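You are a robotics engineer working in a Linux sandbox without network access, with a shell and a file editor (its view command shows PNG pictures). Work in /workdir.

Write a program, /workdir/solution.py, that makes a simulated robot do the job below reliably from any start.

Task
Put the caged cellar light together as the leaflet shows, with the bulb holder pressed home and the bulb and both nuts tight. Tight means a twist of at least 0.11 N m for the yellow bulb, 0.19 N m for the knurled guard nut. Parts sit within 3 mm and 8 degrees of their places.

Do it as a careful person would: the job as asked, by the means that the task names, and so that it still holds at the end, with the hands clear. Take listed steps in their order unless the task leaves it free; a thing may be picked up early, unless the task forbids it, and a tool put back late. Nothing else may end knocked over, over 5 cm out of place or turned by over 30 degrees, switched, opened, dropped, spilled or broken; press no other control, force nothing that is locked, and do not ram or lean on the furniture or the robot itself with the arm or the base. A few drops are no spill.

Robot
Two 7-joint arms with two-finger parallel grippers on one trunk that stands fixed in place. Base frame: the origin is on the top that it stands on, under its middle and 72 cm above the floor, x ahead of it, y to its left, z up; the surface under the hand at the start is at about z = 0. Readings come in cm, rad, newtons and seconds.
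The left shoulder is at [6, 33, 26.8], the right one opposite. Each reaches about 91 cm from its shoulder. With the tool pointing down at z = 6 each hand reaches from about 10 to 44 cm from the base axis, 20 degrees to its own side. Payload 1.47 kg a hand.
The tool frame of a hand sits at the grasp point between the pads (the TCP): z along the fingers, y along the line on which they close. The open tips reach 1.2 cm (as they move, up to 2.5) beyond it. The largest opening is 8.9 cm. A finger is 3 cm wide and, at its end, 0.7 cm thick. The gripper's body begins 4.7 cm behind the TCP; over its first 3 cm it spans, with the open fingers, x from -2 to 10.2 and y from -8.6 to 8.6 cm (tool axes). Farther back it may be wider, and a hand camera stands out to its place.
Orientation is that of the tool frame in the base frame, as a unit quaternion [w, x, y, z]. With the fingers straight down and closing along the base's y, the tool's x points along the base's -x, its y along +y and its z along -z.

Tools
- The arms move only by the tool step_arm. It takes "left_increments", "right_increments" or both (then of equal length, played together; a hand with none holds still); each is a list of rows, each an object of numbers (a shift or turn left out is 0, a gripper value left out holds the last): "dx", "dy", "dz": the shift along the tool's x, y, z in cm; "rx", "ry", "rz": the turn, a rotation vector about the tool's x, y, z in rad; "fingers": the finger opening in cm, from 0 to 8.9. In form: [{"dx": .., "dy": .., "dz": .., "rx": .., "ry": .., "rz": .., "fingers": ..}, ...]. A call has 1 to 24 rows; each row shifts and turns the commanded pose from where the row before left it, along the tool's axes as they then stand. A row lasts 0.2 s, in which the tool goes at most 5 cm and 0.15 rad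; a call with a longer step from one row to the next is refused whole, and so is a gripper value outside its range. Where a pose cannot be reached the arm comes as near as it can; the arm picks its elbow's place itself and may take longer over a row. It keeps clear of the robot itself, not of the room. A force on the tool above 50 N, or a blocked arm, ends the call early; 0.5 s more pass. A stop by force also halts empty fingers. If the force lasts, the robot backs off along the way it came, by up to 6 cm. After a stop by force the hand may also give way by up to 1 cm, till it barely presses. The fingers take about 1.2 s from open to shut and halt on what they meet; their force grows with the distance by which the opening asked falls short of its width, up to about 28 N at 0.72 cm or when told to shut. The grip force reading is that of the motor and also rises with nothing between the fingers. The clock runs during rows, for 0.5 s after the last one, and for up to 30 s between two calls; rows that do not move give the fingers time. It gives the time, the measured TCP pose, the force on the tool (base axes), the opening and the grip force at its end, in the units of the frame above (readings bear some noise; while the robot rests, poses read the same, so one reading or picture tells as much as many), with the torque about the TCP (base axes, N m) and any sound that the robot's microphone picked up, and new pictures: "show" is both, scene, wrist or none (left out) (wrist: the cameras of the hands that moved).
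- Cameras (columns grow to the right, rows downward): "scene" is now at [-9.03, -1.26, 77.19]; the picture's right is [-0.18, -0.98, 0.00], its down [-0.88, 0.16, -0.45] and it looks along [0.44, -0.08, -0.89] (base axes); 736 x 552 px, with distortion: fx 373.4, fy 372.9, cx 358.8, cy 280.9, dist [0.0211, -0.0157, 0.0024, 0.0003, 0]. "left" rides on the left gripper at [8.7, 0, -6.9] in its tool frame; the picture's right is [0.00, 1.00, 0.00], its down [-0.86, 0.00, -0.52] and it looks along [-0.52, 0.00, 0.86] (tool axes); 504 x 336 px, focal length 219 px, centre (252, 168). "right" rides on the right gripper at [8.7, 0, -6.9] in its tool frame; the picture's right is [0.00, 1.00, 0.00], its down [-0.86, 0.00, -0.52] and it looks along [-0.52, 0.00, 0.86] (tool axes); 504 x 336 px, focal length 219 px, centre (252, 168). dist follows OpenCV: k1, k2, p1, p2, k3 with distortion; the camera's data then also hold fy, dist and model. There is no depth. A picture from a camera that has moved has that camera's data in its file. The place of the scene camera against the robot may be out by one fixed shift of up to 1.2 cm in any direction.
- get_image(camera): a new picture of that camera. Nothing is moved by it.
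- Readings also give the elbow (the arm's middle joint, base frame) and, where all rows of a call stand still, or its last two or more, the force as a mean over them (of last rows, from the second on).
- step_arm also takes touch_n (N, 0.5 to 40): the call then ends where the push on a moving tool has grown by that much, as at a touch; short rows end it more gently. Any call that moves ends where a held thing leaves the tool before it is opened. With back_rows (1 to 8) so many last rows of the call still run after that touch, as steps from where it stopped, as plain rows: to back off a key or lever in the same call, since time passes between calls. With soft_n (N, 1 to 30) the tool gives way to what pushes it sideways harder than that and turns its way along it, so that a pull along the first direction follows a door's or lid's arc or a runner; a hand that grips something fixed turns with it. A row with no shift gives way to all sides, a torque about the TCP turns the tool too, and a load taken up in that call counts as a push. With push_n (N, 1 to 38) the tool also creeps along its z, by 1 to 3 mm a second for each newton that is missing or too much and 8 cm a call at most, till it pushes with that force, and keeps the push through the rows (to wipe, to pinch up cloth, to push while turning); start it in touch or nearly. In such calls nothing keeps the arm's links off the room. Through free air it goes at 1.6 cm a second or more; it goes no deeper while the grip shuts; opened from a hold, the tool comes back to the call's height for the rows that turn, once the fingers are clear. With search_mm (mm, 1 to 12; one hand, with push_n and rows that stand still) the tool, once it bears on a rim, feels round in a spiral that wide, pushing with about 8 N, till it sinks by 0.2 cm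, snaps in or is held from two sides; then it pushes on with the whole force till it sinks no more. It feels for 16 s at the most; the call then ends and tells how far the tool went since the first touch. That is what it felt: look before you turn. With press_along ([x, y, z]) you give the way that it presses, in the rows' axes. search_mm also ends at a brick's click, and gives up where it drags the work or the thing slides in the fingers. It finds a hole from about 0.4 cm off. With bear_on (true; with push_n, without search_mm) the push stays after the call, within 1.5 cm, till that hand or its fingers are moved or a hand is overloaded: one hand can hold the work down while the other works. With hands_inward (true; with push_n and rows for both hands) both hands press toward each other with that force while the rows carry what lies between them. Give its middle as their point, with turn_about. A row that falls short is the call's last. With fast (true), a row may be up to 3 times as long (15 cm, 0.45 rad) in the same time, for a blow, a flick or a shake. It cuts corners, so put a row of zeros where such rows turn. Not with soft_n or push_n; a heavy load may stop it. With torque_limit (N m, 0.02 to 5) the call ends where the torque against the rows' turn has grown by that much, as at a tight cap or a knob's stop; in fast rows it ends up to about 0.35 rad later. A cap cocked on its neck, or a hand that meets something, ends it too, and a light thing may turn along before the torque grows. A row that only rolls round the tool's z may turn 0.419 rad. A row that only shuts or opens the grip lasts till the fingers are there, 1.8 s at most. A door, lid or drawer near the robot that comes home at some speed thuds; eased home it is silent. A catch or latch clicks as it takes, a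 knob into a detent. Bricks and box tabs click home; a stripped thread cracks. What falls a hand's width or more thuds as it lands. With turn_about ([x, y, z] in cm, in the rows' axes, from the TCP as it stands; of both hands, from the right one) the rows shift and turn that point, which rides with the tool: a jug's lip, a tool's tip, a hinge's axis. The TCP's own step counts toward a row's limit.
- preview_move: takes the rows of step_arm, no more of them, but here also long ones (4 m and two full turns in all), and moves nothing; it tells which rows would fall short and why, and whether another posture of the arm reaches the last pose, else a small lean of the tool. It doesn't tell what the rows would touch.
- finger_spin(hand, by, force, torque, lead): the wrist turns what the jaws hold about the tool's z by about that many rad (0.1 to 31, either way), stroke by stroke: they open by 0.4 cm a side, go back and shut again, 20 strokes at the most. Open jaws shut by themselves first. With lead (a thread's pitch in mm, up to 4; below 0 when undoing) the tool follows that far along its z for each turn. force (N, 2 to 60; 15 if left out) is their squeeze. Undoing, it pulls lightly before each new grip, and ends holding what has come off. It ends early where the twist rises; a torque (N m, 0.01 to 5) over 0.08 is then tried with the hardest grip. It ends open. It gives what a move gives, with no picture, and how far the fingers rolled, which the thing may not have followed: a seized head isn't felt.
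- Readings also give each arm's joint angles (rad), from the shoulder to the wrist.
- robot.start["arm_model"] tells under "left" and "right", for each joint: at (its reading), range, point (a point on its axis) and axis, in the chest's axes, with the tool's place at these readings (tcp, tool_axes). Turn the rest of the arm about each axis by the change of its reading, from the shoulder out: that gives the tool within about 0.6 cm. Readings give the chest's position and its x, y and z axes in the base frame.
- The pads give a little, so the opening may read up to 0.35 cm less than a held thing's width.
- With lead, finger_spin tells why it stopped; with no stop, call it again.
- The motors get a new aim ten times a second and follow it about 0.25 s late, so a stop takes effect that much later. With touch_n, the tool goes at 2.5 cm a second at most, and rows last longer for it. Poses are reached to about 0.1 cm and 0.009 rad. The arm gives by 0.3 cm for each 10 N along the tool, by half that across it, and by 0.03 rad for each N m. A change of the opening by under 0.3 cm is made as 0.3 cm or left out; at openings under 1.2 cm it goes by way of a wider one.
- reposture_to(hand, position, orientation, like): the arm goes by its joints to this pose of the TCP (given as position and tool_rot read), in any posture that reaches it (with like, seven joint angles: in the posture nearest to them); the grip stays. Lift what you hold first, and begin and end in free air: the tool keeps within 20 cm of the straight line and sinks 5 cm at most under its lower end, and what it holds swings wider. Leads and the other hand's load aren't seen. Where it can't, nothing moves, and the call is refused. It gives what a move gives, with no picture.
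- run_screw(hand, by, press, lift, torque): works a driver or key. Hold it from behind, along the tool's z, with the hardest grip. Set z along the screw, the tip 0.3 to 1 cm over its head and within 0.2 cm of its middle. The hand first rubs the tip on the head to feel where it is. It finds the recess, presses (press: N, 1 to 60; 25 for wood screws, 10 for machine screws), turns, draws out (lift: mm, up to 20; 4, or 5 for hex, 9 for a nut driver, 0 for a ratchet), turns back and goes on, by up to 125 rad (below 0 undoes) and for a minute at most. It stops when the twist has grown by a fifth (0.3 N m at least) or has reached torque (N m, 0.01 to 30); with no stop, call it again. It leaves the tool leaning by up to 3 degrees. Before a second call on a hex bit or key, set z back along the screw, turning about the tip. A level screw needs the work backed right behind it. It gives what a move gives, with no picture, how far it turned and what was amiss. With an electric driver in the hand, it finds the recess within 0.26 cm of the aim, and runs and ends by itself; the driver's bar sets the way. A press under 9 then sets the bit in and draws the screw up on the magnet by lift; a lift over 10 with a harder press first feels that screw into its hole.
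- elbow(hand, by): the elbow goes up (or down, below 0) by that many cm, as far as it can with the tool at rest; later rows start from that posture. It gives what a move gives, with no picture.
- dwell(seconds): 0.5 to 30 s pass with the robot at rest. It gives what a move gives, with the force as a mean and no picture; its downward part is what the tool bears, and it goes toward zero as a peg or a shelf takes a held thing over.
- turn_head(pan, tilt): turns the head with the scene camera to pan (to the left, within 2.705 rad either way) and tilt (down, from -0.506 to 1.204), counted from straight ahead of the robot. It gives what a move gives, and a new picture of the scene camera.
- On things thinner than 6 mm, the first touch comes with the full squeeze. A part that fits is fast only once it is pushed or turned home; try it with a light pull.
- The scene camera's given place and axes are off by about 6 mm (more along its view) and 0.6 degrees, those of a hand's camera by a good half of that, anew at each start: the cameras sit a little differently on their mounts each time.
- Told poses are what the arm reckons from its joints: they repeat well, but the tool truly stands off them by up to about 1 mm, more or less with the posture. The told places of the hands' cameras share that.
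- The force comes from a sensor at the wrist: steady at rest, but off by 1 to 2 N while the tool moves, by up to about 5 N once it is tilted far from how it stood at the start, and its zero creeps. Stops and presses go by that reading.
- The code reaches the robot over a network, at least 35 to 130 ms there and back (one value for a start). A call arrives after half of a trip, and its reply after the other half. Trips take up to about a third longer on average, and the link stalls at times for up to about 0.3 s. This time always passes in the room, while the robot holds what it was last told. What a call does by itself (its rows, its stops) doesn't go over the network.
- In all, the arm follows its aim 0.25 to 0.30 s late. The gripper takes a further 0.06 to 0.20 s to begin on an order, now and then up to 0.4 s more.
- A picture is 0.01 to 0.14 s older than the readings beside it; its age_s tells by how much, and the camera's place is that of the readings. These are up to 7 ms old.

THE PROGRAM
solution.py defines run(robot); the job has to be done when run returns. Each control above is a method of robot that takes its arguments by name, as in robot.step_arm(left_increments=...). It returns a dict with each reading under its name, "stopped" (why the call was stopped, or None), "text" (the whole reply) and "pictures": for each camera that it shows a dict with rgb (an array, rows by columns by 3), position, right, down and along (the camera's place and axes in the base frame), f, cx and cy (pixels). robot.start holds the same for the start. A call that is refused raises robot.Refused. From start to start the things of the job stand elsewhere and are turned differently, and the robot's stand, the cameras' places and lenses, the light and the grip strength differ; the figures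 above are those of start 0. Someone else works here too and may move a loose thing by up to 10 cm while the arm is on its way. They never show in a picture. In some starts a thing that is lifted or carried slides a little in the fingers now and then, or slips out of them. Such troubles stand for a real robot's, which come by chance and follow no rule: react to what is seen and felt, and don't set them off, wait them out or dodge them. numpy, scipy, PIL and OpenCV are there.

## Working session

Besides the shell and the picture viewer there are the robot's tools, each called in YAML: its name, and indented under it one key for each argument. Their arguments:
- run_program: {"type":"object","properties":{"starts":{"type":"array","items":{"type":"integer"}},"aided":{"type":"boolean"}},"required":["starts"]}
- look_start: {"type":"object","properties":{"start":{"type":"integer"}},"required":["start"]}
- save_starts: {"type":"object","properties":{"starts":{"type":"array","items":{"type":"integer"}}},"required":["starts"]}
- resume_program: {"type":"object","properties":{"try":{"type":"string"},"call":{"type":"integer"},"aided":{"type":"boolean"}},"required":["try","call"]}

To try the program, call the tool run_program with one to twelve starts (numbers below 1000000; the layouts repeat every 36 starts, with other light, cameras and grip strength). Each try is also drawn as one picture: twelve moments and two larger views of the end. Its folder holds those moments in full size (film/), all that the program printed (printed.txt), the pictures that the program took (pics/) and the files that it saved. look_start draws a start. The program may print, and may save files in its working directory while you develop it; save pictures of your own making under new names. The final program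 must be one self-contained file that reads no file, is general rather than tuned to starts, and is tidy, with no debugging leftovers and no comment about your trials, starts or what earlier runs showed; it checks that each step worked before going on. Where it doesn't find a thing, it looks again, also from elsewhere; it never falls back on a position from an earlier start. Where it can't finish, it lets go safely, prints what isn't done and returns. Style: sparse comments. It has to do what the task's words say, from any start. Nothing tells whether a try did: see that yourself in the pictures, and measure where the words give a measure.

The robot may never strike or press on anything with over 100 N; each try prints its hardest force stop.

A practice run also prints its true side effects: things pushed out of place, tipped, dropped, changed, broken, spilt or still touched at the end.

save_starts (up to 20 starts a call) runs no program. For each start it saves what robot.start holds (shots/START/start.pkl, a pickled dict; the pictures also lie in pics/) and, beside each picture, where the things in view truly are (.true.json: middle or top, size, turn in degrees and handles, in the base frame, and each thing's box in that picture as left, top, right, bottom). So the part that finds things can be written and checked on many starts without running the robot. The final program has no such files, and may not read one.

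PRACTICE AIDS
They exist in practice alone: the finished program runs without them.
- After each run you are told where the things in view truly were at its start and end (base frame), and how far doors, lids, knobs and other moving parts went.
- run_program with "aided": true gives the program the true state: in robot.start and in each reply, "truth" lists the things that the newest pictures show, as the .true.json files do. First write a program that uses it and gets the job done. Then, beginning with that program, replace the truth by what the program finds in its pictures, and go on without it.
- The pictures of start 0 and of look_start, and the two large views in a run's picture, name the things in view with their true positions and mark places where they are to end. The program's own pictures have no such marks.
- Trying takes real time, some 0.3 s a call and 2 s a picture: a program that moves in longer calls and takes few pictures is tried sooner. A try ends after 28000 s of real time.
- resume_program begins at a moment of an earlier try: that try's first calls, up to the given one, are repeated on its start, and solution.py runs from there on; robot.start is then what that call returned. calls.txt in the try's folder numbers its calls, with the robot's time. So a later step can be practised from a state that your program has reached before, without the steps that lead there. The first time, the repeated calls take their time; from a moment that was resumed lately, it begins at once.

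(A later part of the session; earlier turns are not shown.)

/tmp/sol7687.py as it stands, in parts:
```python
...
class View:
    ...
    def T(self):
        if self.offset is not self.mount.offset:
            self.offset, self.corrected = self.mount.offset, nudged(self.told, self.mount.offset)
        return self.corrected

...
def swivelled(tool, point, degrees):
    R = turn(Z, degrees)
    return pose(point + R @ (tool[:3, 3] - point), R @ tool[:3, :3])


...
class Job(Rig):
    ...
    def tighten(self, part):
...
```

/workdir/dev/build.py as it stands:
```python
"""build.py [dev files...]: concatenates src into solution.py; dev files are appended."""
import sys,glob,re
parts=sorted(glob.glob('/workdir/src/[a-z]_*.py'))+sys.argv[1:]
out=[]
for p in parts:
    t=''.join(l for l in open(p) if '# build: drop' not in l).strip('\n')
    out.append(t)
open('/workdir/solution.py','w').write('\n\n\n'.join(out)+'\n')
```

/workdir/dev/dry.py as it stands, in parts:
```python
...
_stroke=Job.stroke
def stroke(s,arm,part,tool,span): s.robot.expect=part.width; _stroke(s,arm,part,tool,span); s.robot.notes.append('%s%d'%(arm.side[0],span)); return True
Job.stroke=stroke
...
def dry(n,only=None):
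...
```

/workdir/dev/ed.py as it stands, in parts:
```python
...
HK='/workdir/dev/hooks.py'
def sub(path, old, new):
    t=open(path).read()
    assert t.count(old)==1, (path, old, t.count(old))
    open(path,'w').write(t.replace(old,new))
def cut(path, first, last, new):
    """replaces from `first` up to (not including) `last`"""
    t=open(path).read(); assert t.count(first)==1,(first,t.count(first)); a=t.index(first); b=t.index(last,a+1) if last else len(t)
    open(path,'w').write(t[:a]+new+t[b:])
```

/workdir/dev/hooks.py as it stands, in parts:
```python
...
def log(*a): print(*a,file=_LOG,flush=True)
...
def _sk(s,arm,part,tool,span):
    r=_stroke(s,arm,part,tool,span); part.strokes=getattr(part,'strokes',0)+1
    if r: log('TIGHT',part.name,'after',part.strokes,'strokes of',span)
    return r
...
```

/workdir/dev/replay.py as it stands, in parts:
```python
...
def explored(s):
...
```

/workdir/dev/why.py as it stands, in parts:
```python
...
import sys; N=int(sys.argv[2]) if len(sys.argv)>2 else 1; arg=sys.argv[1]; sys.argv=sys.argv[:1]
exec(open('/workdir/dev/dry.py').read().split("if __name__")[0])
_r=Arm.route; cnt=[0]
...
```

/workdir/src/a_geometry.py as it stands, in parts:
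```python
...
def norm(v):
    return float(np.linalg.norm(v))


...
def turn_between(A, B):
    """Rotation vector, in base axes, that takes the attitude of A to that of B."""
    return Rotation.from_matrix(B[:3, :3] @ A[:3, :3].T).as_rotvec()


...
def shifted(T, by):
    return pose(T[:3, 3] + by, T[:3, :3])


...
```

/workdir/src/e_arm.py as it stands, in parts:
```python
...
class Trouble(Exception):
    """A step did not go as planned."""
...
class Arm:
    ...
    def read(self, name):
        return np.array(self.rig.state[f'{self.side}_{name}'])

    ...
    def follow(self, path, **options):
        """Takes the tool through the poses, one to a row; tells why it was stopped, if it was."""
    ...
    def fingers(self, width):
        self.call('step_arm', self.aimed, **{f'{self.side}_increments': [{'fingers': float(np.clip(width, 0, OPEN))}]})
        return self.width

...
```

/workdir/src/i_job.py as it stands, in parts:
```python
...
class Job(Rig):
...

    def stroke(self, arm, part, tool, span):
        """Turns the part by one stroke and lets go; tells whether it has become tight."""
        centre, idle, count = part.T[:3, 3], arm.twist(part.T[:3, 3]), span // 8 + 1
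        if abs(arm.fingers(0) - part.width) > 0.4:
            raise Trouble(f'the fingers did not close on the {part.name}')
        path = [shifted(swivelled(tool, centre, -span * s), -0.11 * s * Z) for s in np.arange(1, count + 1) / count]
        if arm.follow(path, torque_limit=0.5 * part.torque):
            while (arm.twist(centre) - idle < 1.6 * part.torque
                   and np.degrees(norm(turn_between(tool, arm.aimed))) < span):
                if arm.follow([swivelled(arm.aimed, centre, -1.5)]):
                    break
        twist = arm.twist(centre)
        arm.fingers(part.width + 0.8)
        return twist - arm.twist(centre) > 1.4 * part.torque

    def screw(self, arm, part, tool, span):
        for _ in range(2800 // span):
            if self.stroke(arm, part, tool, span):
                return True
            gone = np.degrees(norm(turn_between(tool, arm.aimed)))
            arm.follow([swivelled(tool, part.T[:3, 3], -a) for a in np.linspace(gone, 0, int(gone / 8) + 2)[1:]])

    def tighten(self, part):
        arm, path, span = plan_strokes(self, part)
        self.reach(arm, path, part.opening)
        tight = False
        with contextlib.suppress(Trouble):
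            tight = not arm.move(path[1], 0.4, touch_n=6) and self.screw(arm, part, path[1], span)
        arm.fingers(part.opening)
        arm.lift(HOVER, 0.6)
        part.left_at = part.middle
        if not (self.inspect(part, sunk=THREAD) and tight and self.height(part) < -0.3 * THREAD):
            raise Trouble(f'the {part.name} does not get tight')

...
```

```bash
cd /workdir; sed -n 705,830p runs/042_start1/log.txt | cut -c1-170 | awk '{print $1,$5,$(NF-2),$NF}' | tr '\n' ';' | cut -c1-3500; echo; sed -n 858,900p runs/042_start1/log.txt | cut -c1-170; grep -rn "Moving parts\|moving parts\|went" runs/042_start1/calls.txt | head -3
```

```text
#710 1 0.080 2.31;#711 1 0.070 2.31;#712 1 0.080 2.31;#713 1 0.110 2.31;#714 1 0.060 2.31;#715 1 0.050 2.31;#716 1 0.040 2.31;#717 1 0.080 2.31;#718 1 0.040 2.31;#719 1 0.050 2.31;#720 1 0.080 2.31;#721 1 0.090 2.31;#722 1 0.060 2.31;#723 1 0.070 2.31;#724 1 0.070 2.31;#725 1 0.110 2.31;#726 1 0.080 2.31;#727 1 0.040 2.31;#728 1 0.070 2.31;#729 1 0.090 2.31;#730 1 0.070 2.31;#731 1 0.080 2.31;#732 1 0.090 2.31;#733 1 0.090 2.31;#734 1 0.070 2.31;#735 1 0.120 2.31;#736 1 0.010 2.31;#737 1 0.090 2.31;#738 1 0.080 2.31;#739 1 0.070 2.31;#740 1 0.080 2.31;#741 1 0.150 2.31;#742 1 0.110 2.31;#743 1 0.130 2.31;#744 1 0.120 2.31;#745 1 0.110 2.31;#746 1 0.120 2.31;#747 1 0.110 2.31;#748 1 0.120 2.31;#749 1 0.140 2.31;#750 1 0.020 3.25;#751 12 0.000 3.25;#752 1 0.000 2.31;#753 12 by amount;#754 1 0.050 2.31;#755 1 0.110 2.31;#756 1 0.110 2.31;#757 1 0.140 2.31;#758 1 0.120 2.31;#759 1 0.140 2.31;#760 1 0.120 2.31;#761 1 0.120 2.31;#762 1 0.120 2.31;#763 1 0.120 2.31;#764 1 0.160 2.31;#765 1 0.110 2.31;#766 1 0.150 2.31;#767 1 0.150 2.31;#768 1 0.170 2.31;#769 1 0.140 2.31;#770 1 0.170 2.31;#771 1 0.150 2.31;#772 1 0.170 2.31;#773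 1 0.140 2.31;#774 1 0.150 2.31;#775 1 0.180 2.31;#776 1 0.180 2.31;#777 1 0.160 2.31;#778 1 0.160 2.31;#779 1 0.170 2.31;#780 1 0.170 2.31;#781 1 0.180 2.31;#782 1 0.160 2.31;#783 1 0.170 2.31;#784 1 0.160 2.31;#785 1 0.180 2.31;#786 1 0.170 2.31;#787 1 0.190 2.31;#788 1 0.190 2.31;#789 1 0.210 2.31;#790 1 0.190 2.31;#791 1 0.190 2.31;#792 1 0.230 2.31;#793 1 0.190 2.31;#794 1 0.190 2.31;#795 1 0.190 2.31;#796 1 0.170 2.31;#797 1 0.210 2.31;#798 1 0.220 2.31;#799 1 0.230 2.31;#800 1 0.200 2.31;#801 1 0.220 2.31;#802 1 0.220 2.31;#803 1 0.250 2.31;#804 1 0.220 2.31;#805 1 0.230 2.31;#806 1 0.210 2.31;#807 1 0.220 2.31;#808 1 0.220 2.31;#809 1 0.220 2.31;#810 1 0.250 2.31;#811 1 0.170 2.31;#812 1 0.250 2.31;#813 1 0.220 2.31;#814 1 0.020 3.25;#815 12 0.010 3.25;#816 1 0.040 2.31;#817 12 by amount;#818 1 0.170 2.31;#819 1 0.160 2.31;#820 1 0.210 2.31;#821 1 0.220 2.31;#822 1 0.210 2.31;#823 1 0.210 2.31;#824 1 0.210 2.31;#825 1 0.220 2.31;#826 1 0.220 2.31;#827 1 0.210 2.31;#828 1 0.240 2.31;#829 1 0.250 2.31;#830 1 0.220 2.31;#831 1 0.260 2.31;#832 1 0.250 2.31;#833 1 0.240 2.31;#834 1 0.230 2.31;#835 1 0.290 2.31;

STROKES left nut right 90 tilt 15 [31.69 -3.65  8.56] cpu 104
  #862 t1354 repost r   [31.62 -3.65 24.61] F [-0.4 -1.3 -0.6] Tz 0.030 w 4.0 
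  #863 t1355 repost r   [31.64 -3.66 19.55] F [-0.5 -1.6 -0.4] Tz 0.040 w 4.0 
  #864 t1356 repost r   [31.7  -3.69 14.55] F [ 0.  -1.4 -0.2] Tz 0.030 w 4.0 
  #865 t1360 step_a r 16 {'touch_n': 6} [31.66 -3.68  8.56] F [-0.3 -1.4 -0.7] Tz 0.030 w 4.0 
  #866 t1361 step_a r 1  [31.57 -3.75  8.55] F [-2.6 -3.   0.3] Tz 0.020 w 2.4 
  #867 t1362 step_a r 12 {'torque_limit': 0.1} [31.55 -3.77  8.55] F [-1.7 -1.7 -0.4] Tz -0.150 w 2.4 STOP stopped in row 2 (right hand): the torque grew by the amount as
  #868 t1363 step_a r 1  [31.56 -3.77  8.55] F [-0.4 -1.6 -0.1] Tz 0.200 w 2.4 
  #869 t1364 step_a r 1  [31.57 -3.77  8.55] F [-0.8 -2.3 -0.4] Tz 0.180 w 2.4 
  #870 t1365 step_a r 1  [31.57 -3.77  8.55] F [ 0.1 -1.6 -0.2] Tz 0.100 w 2.36 
  #871 t1366 step_a r 1  [31.58 -3.77  8.55] F [ 0.1 -1.1 -0.1] Tz 0.150 w 2.36 
  #872 t1366 step_a r 1  [31.58 -3.76  8.55] F [-0.4 -1.7  0. ] Tz 0.100 w 2.36 
  #873 t1367 step_a r 1  [31.6  -3.77  8.55] F [-0.3 -2.3  0. ] Tz 0.060 w 2.36 
  #874 t1368 step_a r 1  [31.61 -3.76  8.54] F [-0.6 -4.   1.2] Tz 0.130 w 2.31 
  #875 t1369 step_a r 1  [31.61 -3.73  8.54] F [-0.6 -3.8  0.2] Tz 0.210 w 2.31 
  #876 t1369 step_a r 1  [31.6  -3.71  8.54] F [-0.8 -1.8  0.1] Tz 0.260 w 2.31 
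  #877 t1370 step_a r 1  [31.61 -3.71  8.54] F [-0.3 -1.7 -0.4] Tz 0.260 w 2.31 
  #878 t1371 step_a r 1  [31.64 -3.69  8.53] F [-0.5 -1.5 -0.5] Tz 0.300 w 2.31 
  #879 t1372 step_a r 1  [31.67 -3.71  8.53] F [-2.3 -1.2 -0.1] Tz 0.310 w 2.36 
  #880 t1373 step_a r 1  [31.68 -3.72  8.53] F [-0.9 -2.3  0.4] Tz 0.260 w 2.36 
  #881 t1373 step_a r 1  [31.68 -3.73  8.53] F [-0.8 -1.9  0.5] Tz 0.280 w 2.36 
  #882 t1374 step_a r 1  [31.67 -3.72  8.53] F [-0.4 -1.6  0. ] Tz 0.270 w 2.36 
  #883 t1375 step_a r 1  [31.69 -3.74  8.52] F [-1.9 -3.6  1.2] Tz 0.250 w 2.36 
  #884 t1376 step_a r 1  [31.69 -3.71  8.52] F [-1.2 -3.5  0.4] Tz 0.210 w 2.4 
  #885 t1377 step_a r 1  [31.7  -3.71  8.53] F [-3.  -2.5  0.3] Tz 0.210 w 2.4 
  #886 t1377 step_a r 1  [31.71 -3.7   8.53] F [-3.9 -3.2  1. ] Tz 0.220 w 2.4 
  #887 t1378 step_a r 1  [31.72 -3.72  8.53] F [-2.7 -2.3  0.4] Tz 0.170 w 2.4 
  #888 t1379 step_a r 1  [31.71 -3.7   8.52] F [-3.6 -4.2  0.9] Tz 0.170 w 2.4 
  #889 t1380 step_a r 1  [31.72 -3.68  8.52] F [-3.8 -3.9  1.3] Tz 0.130 w 2.4 
  #890 t1380 step_a r 1  [31.73 -3.7   8.52] F [-3.6 -2.7  0.3] Tz 0.150 w 2.4 
  #891 t1381 step_a r 1  [31.74 -3.68  8.52] F [-4.2 -3.6  1.4] Tz 0.110 w 2.4 
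  #892 t1382 step_a r 1  [31.75 -3.7   8.51] F [-3.6 -2.4  0.8] Tz 0.120 w 2.36 
  #893 t1383 step_a r 1  [31.75 -3.69  8.5 ] F [-3.7 -3.9  1.6] Tz 0.070 w 2.36 
  #894 t1384 step_a r 1  [31.75 -3.69  8.49] F [-3.3 -3.  -0.8] Tz 0.000 w 2.36 
  #895 t1384 step_a r 1  [31.74 -3.68  8.49] F [-3.4 -2.5 -0.6] Tz 0.030 w 2.36 
  #896 t1385 step_a r 1  [31.75 -3.71  8.49] F [-3.5 -1.9 -0.5] Tz 0.080 w 2.31 
  #897 t1386 step_a r 1  [31.75 -3.71  8.49] F [-3.4 -2.7 -0.5] Tz 0.180 w 2.31 
  #898 t1387 step_a r 1  [31.76 -3.72  8.49] F [-3.6 -3.2 -0.4] Tz 0.230 w 2.31 
  #899 t1388 step_a r 1  [31.76 -3.7   8.49] F [-3.5 -2.6 -0.3] Tz 0.230 w 2.31 
  #900 t1389 step_a r 1  [31.77 -3.7   8.5 ] F [-3.7 -1.1 -0.8] Tz 0.290 w 2.31 
  #901 t1389 step_a r 1  [31.77 -3.72  8.49] F [-3.  -1.5 -0.7] Tz 0.270 w 2.36 
  #902 t1390 step_a r 1  [31.78 -3.72  8.49] F [-3.5 -3.  -0.6] Tz 0.290 w 2.36 
  #903 t1391 step_a r 1  [31.79 -3.7   8.49] F [-3.1 -2.7 -0.4] Tz 0.260 w 2.36 
```

```bash
cd /workdir; head -2 runs/042_start1/log.txt | cut -c1-200; cat dev/ed.py dev/replay.py dev/sum.sh; cat src/f_search.py
```

```text
ENV 2 {'OPENBLAS_NUM_THREADS': '1', 'OMP_NUM_THREADS': '1'} 2
  #1 t4 repost r   [ 34.3  -56.73  38.02] F [-0.1  0.3  0.1] Tz 0.000 w 8.87 
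A,B,C,D,E,F,G,H,I=['/workdir/src/'+n+'.py' for n in 'a_geometry b_models c_kinematics d_vision e_arm f_search g_grasps h_rig i_job'.split()]
HK='/workdir/dev/hooks.py'
def sub(path, old, new):
    t=open(path).read()
    assert t.count(old)==1, (path, old, t.count(old))
    open(path,'w').write(t.replace(old,new))
def cut(path, first, last, new):
    """replaces from `first` up to (not including) `last`"""
    t=open(path).read(); assert t.count(first)==1,(first,t.count(first)); a=t.index(first); b=t.index(last,a+1) if last else len(t)
    open(path,'w').write(t[:a]+new+t[b:])
"""Explores a start from the recorded survey pictures."""
import sys,pickle,glob,time; sys.path.insert(0,'/workdir/src')
from i_job import *
np.set_printoptions(precision=2,suppress=True,linewidth=200)
class R:
    class Refused(Exception): pass
def explored(s):
    r=R(); r.start=pickle.load(open(f'/workdir/shots/{s}/start.pkl','rb')); job=Job(r)
    log=pickle.load(open(sorted(glob.glob(f'/workdir/runs/01[2-5]_start{s}/log.pkl'))[-1],'rb'))
    def survey():
        views=[]
        for side,pic,state,tr in log: job.state=state; views.append(job.arms[side=='right'].view({'pictures':{side:pic}}))
        return views[:4]+views[-4:] if len(views)>8 else views
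    job.survey=survey; job.look=lambda *a,**k:[]
    job.explore(); return job
def check(s):
    t=time.process_time(); job=explored(s); refs=pickle.load(open(f'/workdir/dev/cache/ref{s}.pkl','rb')); out=[]
    for p in job.parts:
        c=[apply(T,p.shape.middle) for n,T in refs if p.name.split()[-1] in n.split()[-1]]
        out.append('%s %s'%(p.name[:4],'NONE' if p.T is None else '%.1f'%min(norm(p.middle-x) for x in c) if c else '?'))
    print(s,' '.join(out),'leaf',job.leaflet.T is not None,'cpu %.0f'%(time.process_time()-t),flush=True)
if __name__=='__main__':
    starts=[int(a) for a in sys.argv[1:] if a[0]!='-']
    if '-p' in sys.argv:
        import cProfile,pstats; cProfile.run('[check(s) for s in starts]','/tmp/prof'); pstats.Stats('/tmp/prof').strip_dirs().sort_stats('cumtime').print_stats(32)
    else: [check(s) for s in starts]
#!/bin/bash
# sum.sh RUN [pattern]: short logs
for d in /workdir/runs/$1_start*; do echo "== ${d##*/}"; grep -E "${2:-TROUBLE|NO ROUTE|REFUSED|Error|END|TIGHT}" $d/log.txt | cut -c1-${3:-170}; done
from e_arm import *  # build: drop

SURE = 0.3


def lattice(centre, reach, grid):
    axes = [c + grid * np.arange(-int(r / grid), int(r / grid) + 1) for c, r in zip(centre, np.broadcast_to(reach, 2))]
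    return np.stack(np.meshgrid(*axes, indexing='ij'), -1)


def level(xy, z):
    return np.concatenate([xy, np.broadcast_to(z, xy.shape[:-1])[..., None]], -1)


@functools.cache
def board_heights():
    xy = lattice((0, 0), (11, 31), 0.2)
    heights = np.zeros(xy.shape[:2])
    for z in (BOARD_TOP, 1.87, 2.0, 3.2, 4.22, 5.5):
        heights[np.minimum(BOARD.distance(level(xy, z - 0.1)), BASE.distance(level(xy, z - 0.1))) < 0] = z
    return heights


def ground(board, points):
    """The height of the table, the board or what is fixed on it under the points."""
    heights = board_heights()
    i, j = np.moveaxis((local(board.T, points)[..., :2] + (11.1, 31.1)) / 0.2, -1, 0).astype(int)
    return heights[np.clip(i, 0, heights.shape[0] - 1), np.clip(j, 0, heights.shape[1] - 1)]


def peaks(scores, places, count, apart):
    """For each of the best places, its two best pairs of attitude and place."""
    best = scores.max(0)
    for _ in range(count):
        gaps = np.linalg.norm(places[:, :2] - places[best.argmax(), :2], axis=1)
        if np.isinf(best.max()):
            return
        near = np.flatnonzero(gaps < 1.1)
        yield [(a, near[scores[a, near].argmax()]) for a in np.argsort(-scores[:, near].max(1))[:2]]
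        best[gaps < apart] = -np.inf


def standing_guesses(shape, yaws, xy, grid, views, others, count):
    """Likely poses of something large that stands on the table."""
    places = level(xy.reshape(-1, 2), shape.middle[2])
    sights, turns = [np.ones(len(places), bool)] * len(views), [turn(Z, yaw) for yaw in yaws]
    scores = np.array([sweep(shape, R, places, views, sights, grid) for R in turns])
    return [pose(places[j] - turns[a] @ shape.middle, turns[a]) for (a, j), _ in peaks(scores, places, count, 3)]


def resting_guesses(shape, tilts, xy, grid, board, views, others, count):
    """Likely poses, in pairs, of a round part that lies about."""
    places = level(xy.reshape(-1, 2), 0.0)
    places[:, 2] = ground(board, places) + min(shape.middle[2], shape.high[0])
    sights = np.array([view.shows(places, others) for view in views])
    keep = sights.any(0) & (np.min([t.distance(places + 0.3 * Z, 1) for t in others], 0) > 0)
    if shape.colour:
        radius, maps = shape.high[0], [view.colour_map(shape.colour) for view in views]
        spot, around = np.r_[circle(0.5 * radius, 0)[0], circle(0.85 * radius, 0)[0]], circle(1.5 * radius + 0.8, 0)[0]
        votes = sum(sight * (view.answers(m, 0, spot, places) - view.answers(m, 0, around, places))
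                    for view, sight, m in zip(views, sights, maps)) * keep / (sights.sum(0) + 0.7)
        near = 0.3 * (shape.high[2] - shape.low[2]) + 0.9
        blobs = [j for (_, j), in peaks(votes[None], places, count, near + 1) if votes[j] >= 0.4 * votes.max()]
        keep &= np.linalg.norm(places[:, None, :2] - places[blobs, :2], axis=2).min(1) < near
    places, sights = places[keep], sights[:, keep]
    if not len(places):
        return []
    skin, turns, middles = shape.skin - shape.middle, [], []
    for tilt in tilts:
        steps = int(np.pi * np.sin(np.radians(tilt)) * np.linalg.norm(skin, axis=1).max() / grid) + 1
        for R in (turn(Z, 360 * k / steps) @ turn(Y, tilt) for k in range(steps)):
            low = skin @ R.T
            low = low[np.argsort(low[:, 2])[:60]]
            turns.append(R)
            middles.append(level(places[:, :2], (ground(board, places[:, None] + low) - low[:, 2]).max(1)))
    scores = np.array([sweep(shape, R, middle, views, sights, grid) for R, middle in zip(turns, middles)])
    return [[pose(middles[a][j] - turns[a] @ shape.middle, turns[a]) for a, j in pair]
            for pair in peaks(scores, places, count, 2.5)]


def overlaps(thing, others):
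    points = apply(thing.T, thing.shape.skin)
    return any(t.distance(points, 0).min() < -1.3 or t.shape is thing.shape and norm(t.middle - thing.middle) < 1.6
               for t in others)


def search(part, centre, reach, board, views, others):
    """The likeliest pose of the part within reach of the centre, and how like the part it looks."""
    others = [t for t in others if t is not part]
    grid, wide = 0.25 + 0.075 * part.size, np.max(reach) > 3
    xy, best, score = lattice(centre[:2], reach, grid), None, 0.0
    for tilts in (part.tilts[:1], part.tilts[1:]) if wide else [part.tilts]:
        pairs = resting_guesses(part.core, tilts, xy, grid, board, views, others, 3 if wide else 1)
        for T in itertools.chain(*pairs, [] if part.T is None else [part.T]):
            thing = Thing(part.core, T)
            fit([Unknown([thing], (1, 1, 0.5, 0.3, 0.3, 0.3))], views, others)
            found = 0 if overlaps(thing, others) else likeness(thing, views, others)
            if found > score:
                best, score = thing.T, found
        if score > 1.35 * SURE:
            break
    return (keyed_pose(part, best, board, views, others) if score and part.key else best), score


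def keyed_pose(part, T, board, views, others):
    """Pose T turned about the part's axis to fit its key; square to the board where nothing else is seen."""
    T = pose(T[:3, 3], swing(Z, T[:3, 2]) @ board.T[:3, :3])
    scores = {a: agreement(Thing(part.key, T @ pose(R=turn(Z, a))), views, [*others, Thing(part.core, T)])
              + 0.12 * (a == 0) for a in range(-88, 92, 4)}
    thing = Thing(part.shape, T @ pose(R=turn(Z, max(scores, key=scores.get))))
    fit([Unknown([thing], (0.5, 0.5, 0.3, 0.1, 0.1, 0.05))], views, others)
    return thing.T


def settle(part, board, views, others, reaches=(3, 2, 2)):
    """Fits a part that lies about; one that nearly stands or nearly touches the ground is taken to do so."""
    up = Z * np.sign(part.axis[2])
    slack = 0.5, 0.5, 0.2, 0.08, 0.08, 0.03
    if angle(part.axis, up) < 4 + 8 / part.size:
        R, skin = swing(part.axis, up) @ part.T[:3, :3], part.core.skin
        T = pose(part.middle - R @ part.shape.middle, R)
        skin = apply(T, skin)
        gap = (skin[:, 2] - ground(board, skin)).min()
        if abs(gap) < 0.4:
            part.T, slack = shifted(T, -gap * Z), (0.5, 0.5, 0.01, 0.002, 0.002, 0.03)
    fit([Unknown([part], slack)], views, others, reaches)


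def slide_guesses(part, pinch, views):
    """Likely poses of a part that has slid and turned between the pads; these close along the y of `pinch`."""
    slides = lattice((0, 0), 1.6, 0.25).reshape(-1, 2) @ pinch[:3, [0, 2]].T
    turns = [turn(pinch[:3, 1], a) for a in range(-28, 29, 7)]
    starts = [pose(pinch[:3, 3] + R @ (part.T[:3, 3] - pinch[:3, 3]), R @ part.T[:3, :3]) for R in turns]
    scores = np.array([sweep(part.shape, T[:3, :3], apply(T, part.shape.middle) + slides, views,
                             [np.ones(len(slides), bool)] * len(views), 0.2) for T in starts])
    return [shifted(starts[a], slides[scores[a].argmax()]) for a in {4, *np.argsort(-scores.max(1))[:2]}]
```

```bash
cd /workdir; cat src/d_vision.py
```

```text
from c_kinematics import *  # build: drop

BINS = 8


class Mount:
    """How a camera really sits on its hand, against what is told, and how it renders the table's grey."""
    SLACK = 0.35, 0.35, 0.7, 0.006, 0.006, 0.006

    def __init__(self):
        self.offset, self.grey = np.zeros(6), (0.0, 0.0)


class View:
    """A picture, with the parts of the robot that stood in its way."""

    def __init__(self, shot, mount, tool, width, blockers):
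        self.rgb, self.mount, self.tool, self.width = np.asarray(shot['rgb']), mount, tool, width
        self.blockers = [Thing(hand(width)[0], tool), *blockers]
        self.image = cv2.GaussianBlur(self.rgb.astype(np.float32), (0, 0), 0.7)
        red, green, blue = cv2.split(np.log(cv2.GaussianBlur(self.image, (0, 0), 0.9) + 8))
        self.hues = np.dstack([red - green, 2.2 * green - 1.2 * red - blue])
        u, _, v = np.linalg.svd(np.array([shot['right'], shot['down'], shot['along']]).T)
        self.told, self.focus = pose(shot['position'], u @ v), shot['f']
        self.centre, self.size = np.array([shot['cx'], shot['cy']]) - 0.5, np.array(self.rgb.shape[1::-1])
        self.maps, self.offset, self.corrected = {}, None, None

    @property
    def T(self):
        if self.offset is not self.mount.offset:
            self.offset, self.corrected = self.mount.offset, nudged(self.told, self.mount.offset)
        return self.corrected

    @property
    def eye(self):
        return self.T[:3, 3]

    def glass_image(self):
        """The picture with its tint brought out, in which glass has an outline and shadows have little."""
        return np.dstack([0.5 * self.image, 250 * np.clip(self.hues[..., 1] - self.mount.grey[1], -0.04, 0.14)])

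    def project(self, points):
        q = local(self.T, points)
        return q[..., :2] / np.maximum(q[..., 2:], 0.1) * self.focus + self.centre

    def shows(self, points, others=()):
        pixels, eye = self.project(points), self.eye
        seen = ((pixels > 3) & (pixels < self.size - 4)).all(1)
        if seen.any():
            ways = unit(points[seen] - eye)
            way = unit(ways.sum(0))
            spread = math.acos(min((ways @ way).min(), 1))
            for thing in [*self.blockers, *others]:
                if thing.T is not None and thing.meets_cone(eye, way, spread):
                    seen[seen] = ~thing.hides(points[seen], eye)
        return seen

    def normals(self, points, tangents):
        return unit(self.project(points + 0.01 * tangents) - self.project(points))[:, ::-1] * (1, -1)

    def outline(self, thing, others):
        """The edge points of a thing that are in sight, and their normals in the picture."""
        points, tangents = thing.edges(self.eye)
        seen = self.shows(points, [thing] * (not thing.shape.clear) + [t for t in others if t is not thing])
        return points[seen], self.normals(points[seen], tangents[seen])

    def pad_outline(self):
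        points, tangents = pad_edges(self.width)
        points = apply(self.tool, points)
        return points, self.normals(points, tangents @ self.tool[:3, :3].T)

    def sample(self, image, pixels):
        pixels = np.asarray(pixels, np.float32)
        return cv2.remap(image, pixels[..., 0], pixels[..., 1], cv2.INTER_LINEAR, borderMode=cv2.BORDER_REPLICATE)

    def nearest_edges(self, points, normals, reach, glass=False):
        """How far along each normal the likeliest edge lies, and how clear it is."""
        steps = np.arange(-reach - 1, reach + 1.01, 0.5)
        lines = self.project(points)[:, None] + steps[:, None] * normals[:, None]
        aside = 1.2 * normals[:, None, ::-1] * (1, -1)
        left, middle, right = (self.sample(self.glass_image if glass else self.image, lines + k * aside)
                               for k in (-1, 0, 1))
        profile = (left + middle + right) / 3
        slope = np.linalg.norm(profile[:, 2:] - profile[:, :-2], axis=2)
        skew = np.linalg.norm(right - left, axis=2)[:, 2:-2] / 2.4
        before, here, after = slope[:, :-2], slope[:, 1:-1], slope[:, 2:]
        strength = np.maximum(here - 1.5 * skew - (0.7 if glass else 1.5), 0)
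        strength = (here >= before) * (here > after) * strength / (strength + (2 if glass else 5))
        best = np.arange(len(points)), (strength * np.exp(-(steps[2:-2] / reach) ** 2 * 1.4)).argmax(1)
        bend = np.minimum(before - 2 * here + after, -1e-6)[best]
        return steps[2:-2][best[1]] + np.clip(0.25 * (before - after)[best] / bend, -0.25, 0.25), strength[best]

    def edge_map(self, spread, glass):
        """For each direction, how much more of an edge there is near each pixel than in other directions."""
        if (spread, glass) not in self.maps:
            image = 1.5 * self.glass_image if glass else self.image
            du, dv = (cv2.Sobel(image, -1, *order) / 8 for order in ((1, 0), (0, 1)))
            double = (du ** 2 - dv ** 2 + 2j * du * dv).sum(2)
            slope, direction = np.sqrt(np.abs(double)), np.angle(double) / 2
            grid = np.dstack(np.meshgrid(*map(np.arange, self.size)))
            across = np.dstack([np.cos(direction), np.sin(direction)])
            crest = (slope >= self.sample(slope, grid + across)) & (slope >= self.sample(slope, grid - across))
            strength = np.maximum(slope - 2.5, 0)
            strength = crest * strength / (strength + 4)
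            disc = cv2.getStructuringElement(cv2.MORPH_ELLIPSE, (2 * spread + 1,) * 2)
            maps = []
            for k in range(BINS):
                aligned = strength * np.maximum(np.cos(2 * (direction - np.pi * k / BINS)), 0) ** 3
                maps.append(cv2.GaussianBlur(cv2.dilate(aligned.astype(np.float32), disc), (0, 0), 0.5 * spread))
            self.maps[spread, glass] = np.pad(maps - 0.6 * np.mean(maps, 0), ((0, 0), (1, 1), (1, 1))).astype(np.float16)
        return self.maps[spread, glass]

    def colour_map(self, colour):
        if (colour, self.mount.grey) not in self.maps:
            hues, (low, high) = self.hues - self.mount.grey, np.transpose(colour[:2])
            inside = np.minimum(hues - low, high - hues).min(2)
            self.maps[colour, self.mount.grey] = np.pad(np.clip(0.5 + inside / colour[2], 0, 1), 1)[None].astype(np.float16)
        return self.maps[colour, self.mount.grey]

    def answers(self, maps, layers, points, shifts):
        """The mean of the maps at the points, for each shift of them."""
        T = self.T
        a, b = local(T, points).T.astype(np.float32), (shifts @ T[:3, :3]).T.astype(np.float32)
        scale = np.float32(self.focus) / np.maximum(a[2] + b[2, :, None], 1)
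        u, v = (np.clip((a[k] + b[k, :, None]) * scale + np.float32(self.centre[k] + 1.5), 0, self.size[k] + 1)
                .astype(np.int32) for k in (0, 1))
        return maps.take((layers * maps.shape[1] + v) * maps.shape[2] + u).sum(1, np.float32) / max(len(points), 1)

    def edge_answers(self, thing, shifts, spread, count=48):
        points, tangents = thing.edges(self.eye)
        some = np.linspace(0, len(points) - 1, min(len(points), 2 * count)).astype(int)
        some = some[thing.shape.clear | ~thing.hides(points[some], self.eye)]
        some = some[::max(1, round(len(some) / count))]
        normals = self.normals(points[some], tangents[some])
        bins = np.round(np.arctan2(normals[:, 1], normals[:, 0]) / np.pi * BINS).astype(np.int32) % BINS
        return self.answers(self.edge_map(spread, thing.shape.clear), bins, points[some], shifts)

    def colour_answers(self, thing, shifts):
        """How much more of its colour there is on the thing than around it."""
        shape, maps = thing.shape, self.colour_map(thing.shape.colour)
        return (self.answers(maps, 0, apply(thing.T, shape.paint), shifts)
                - self.answers(maps, 0, apply(thing.T, shape.halo(local(thing.T, self.eye))), shifts))


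class Unknown:
    """Things whose common pose is to be fitted: how far it may be off along and about the axes of a frame."""

    def __init__(self, things, slack, frame=None):
        self.things, self.slack = things, np.array(slack, float)
        self.frame = pose(things[0].middle) if frame is None else frame
        self.starts, self.step = [inverse(self.frame) @ thing.T for thing in things], np.zeros(6)

    def update(self, change):
        self.step += change
        for thing, start in zip(self.things, self.starts):
            thing.T = nudged(self.frame, self.step) @ start


def fit(unknowns, views, others=(), reaches=(5, 4, 3, 2, 2), calibrate=False):
    """Moves the things, and on request the camera mounts, until their edges lie on those in the pictures."""
    mounts = list(dict.fromkeys(view.mount for view in views)) if calibrate else []
    targets = [(i, thing) for i, unknown in enumerate(unknowns) for thing in unknown.things]
    others = list(dict.fromkeys([*others, *(thing for _, thing in targets)]))
    first_mount, first_view = 6 * len(unknowns), 6 * (len(unknowns) + len(mounts))
    slack = np.concatenate([*(u.slack for u in unknowns), *[Mount.SLACK] * len(mounts), np.full(3 * len(views), 0.05)])
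    outlines = {}
    for step, reach in enumerate(reaches):
        rows, misses, weights = [], [], []
        for (i, thing), (j, view) in itertools.product(targets + [(0, None)] * calibrate, enumerate(views)):
            place = thing.T if thing else view.tool
            if step % 2 == 0:
                points, normals = view.outline(thing, others) if thing else view.pad_outline()
                outlines[thing, view] = local(place, points), normals
            points, normals = apply(place, outlines[thing, view][0]), outlines[thing, view][1]
            if len(points) < 4:
                continue
            miss, weight = view.nearest_edges(points, normals, reach, thing and thing.shape.clear)
            T = view.T
            q = local(T, points)
            pull = np.c_[normals, -(normals * q[:, :2]).sum(1) / q[:, 2]] * view.focus / q[:, 2:]
            J = np.zeros((len(points), len(slack)))
            if thing:
                frame, shift = unknowns[i].frame, unknowns[i].step[:3]
                own = pull @ T[:3, :3].T @ frame[:3, :3]
                J[:, 6 * i:6 * i + 6] = np.c_[own, np.cross(local(frame, points) - shift, own)]
                J[:, first_view + 3 * j:first_view + 3 * j + 3] = pull
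            if calibrate:
                k = first_mount + 6 * mounts.index(view.mount)
                J[:, k:k + 6] = -np.c_[pull, np.cross(q, pull)]
            rows.append(J), misses.append(miss), weights.append(weight)
        if not rows:
            return
        J, miss, weight = map(np.concatenate, (rows, misses, weights))
        now = np.concatenate([*(u.step for u in unknowns), *(m.offset for m in mounts), np.zeros(3 * len(views))])
        change = np.zeros(len(slack))
        for _ in range(5):
            trust = weight / (1 + ((miss - J @ change) / (0.3 * reach)) ** 2) / (0.5 * reach) ** 2
            change = np.linalg.solve(J.T @ (J * trust[:, None]) + np.diag(slack ** -2),
                                     J.T @ (trust * miss) - now / slack ** 2)
        for i, unknown in enumerate(unknowns):
            unknown.update(change[6 * i:6 * i + 6])
        for k, mount in enumerate(mounts):
            mount.offset = mount.offset + change[first_mount + 6 * k:first_mount + 6 * k + 6]


def agreement(thing, views, others=()):
    """The share of the thing's visible edges that the pictures bear out."""
    found, count = 0.0, 15
    for view in views:
        points, normals = view.outline(thing, others)
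        if len(points):
            miss, strength = view.nearest_edges(points, normals, 2, thing.shape.clear)
            found, count = found + (strength * np.exp(-miss ** 2 / 1.5)).sum(), count + len(points)
    return found / count


def contrast(thing, views, others=()):
    """The share of the thing that shows its colour, less that of its surroundings."""
    others, found, count = [t for t in others if t is not thing], 0.0, 0.2
    for view in views:
        seen = view.shows(apply(thing.T, thing.shape.paint), others).mean() ** 2
        found, count = found + seen * view.colour_answers(thing, np.zeros((1, 3)))[0], count + seen
    return found / count


def likeness(thing, views, others=()):
    edges = agreement(thing, views, others)
    return (edges + 0.7 * contrast(thing, views, others)) / 2 if thing.shape.colour else edges


def sweep(shape, R, places, views, sights, grid):
    """How well the shape matches the pictures in attitude R with its middle at each of the places."""
    total, seen = np.zeros(len(places)), np.full(len(places), 0.7)
    _, tiles = np.unique(np.floor(places[:, :2] / 14) @ (100, 1), return_inverse=True)
    for tile in range(tiles.max() + 1):
        index = np.flatnonzero(tiles == tile)
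        middle = places[index].mean(0)
        model = Thing(shape, pose(middle - R @ shape.middle, R))
        for view, sight in zip(views, sights):
            chosen = index[sight[index]]
            if len(chosen):
                spread = int(np.clip(round(0.85 * grid * view.focus / norm(view.eye - middle)), 2, 6))
                total[chosen] += view.edge_answers(model, places[chosen] - middle, spread)
                if shape.colour:
                    total[chosen] += 0.5 * view.colour_answers(model, places[chosen] - middle)
                seen[chosen] += 1
    return total / seen
```

```bash
cd /workdir; cat > /tmp/e.py <<'EOF'
exec(open('/workdir/dev/ed.py').read())
cut(I,"    def stroke(self, arm, part, tool, span):","    def tighten(self, part):",'''    def stroke(self, arm, part, tool, span):
        """Turns the part by one stroke, in small steps once it resists, and lets go; gives the twist that it bore."""
        centre, idle, count = part.T[:3, 3], arm.twist(part.T[:3, 3]), span // 8 + 1
        if abs(arm.fingers(0) - part.width) > 0.4:
            raise Trouble(f'the fingers did not close on the {part.name}')
        path = [shifted(swivelled(tool, centre, -span * s), -0.11 * s * Z) for s in np.arange(1, count + 1) / count]
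        angles, twists = [0, 0], [0, 0]
        if arm.follow(path, torque_limit=0.5 * part.torque):
            while angles[-1] < span and twists[-1] < 1.7 * part.torque:
                stopped = arm.follow([swivelled(arm.aimed, centre, -16 * part.torque)])
                angles.append(np.degrees(norm(turn_between(tool, arm.aimed))))
                twists.append(arm.twist(centre) - idle)
                if stopped or len(angles) > span:
                    break
        arm.fingers(part.width + 0.8)
        twists = twists - (arm.twist(centre) - idle) * np.array(angles) / max(angles[-1], 1)
        return (twists[1:] + twists[:-1]).max() / 2

    def screw(self, arm, part, tool, span):
        """Turns the part until it bears well over its torque, or just over it in two strokes, as when the pads slip."""
        before = 0.0
        for _ in range(2800 // span):
            twist = self.stroke(arm, part, tool, span)
            if twist > 1.4 * part.torque or min(twist, before) > 1.1 * part.torque:
                return True
            gone, before = np.degrees(norm(turn_between(tool, arm.aimed))), twist
            arm.follow([swivelled(tool, part.T[:3, 3], -a) for a in np.linspace(gone, 0, int(gone / 8) + 2)[1:]])

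''')
sub(HK,"    if r: log('TIGHT',part.name,'after',part.strokes,'strokes of',span)","    if r: log('TIGHT',part.name,'%.3f'%r,'after',part.strokes,'strokes of',span)")
sub('/workdir/dev/dry.py',"s.robot.notes.append('%s%d'%(arm.side[0],span)); return True","s.robot.notes.append('%s%d'%(arm.side[0],span)); return 1")
sub('/workdir/dev/replay.py',"    t=time.process_time(); job=explored(s); refs","    t=time.process_time()\n    try: job=explored(s)\n    except Trouble as e: print(s,e,flush=True); return\n    refs")
EOF
python /tmp/e.py; python dev/build.py dev/hooks.py; export OMP_NUM_THREADS=1 OPENBLAS_NUM_THREADS=1; (python dev/dry.py $(seq 0 35) > /tmp/dry_all.txt 2>&1 &) ; echo ok
```

```text
ok
```

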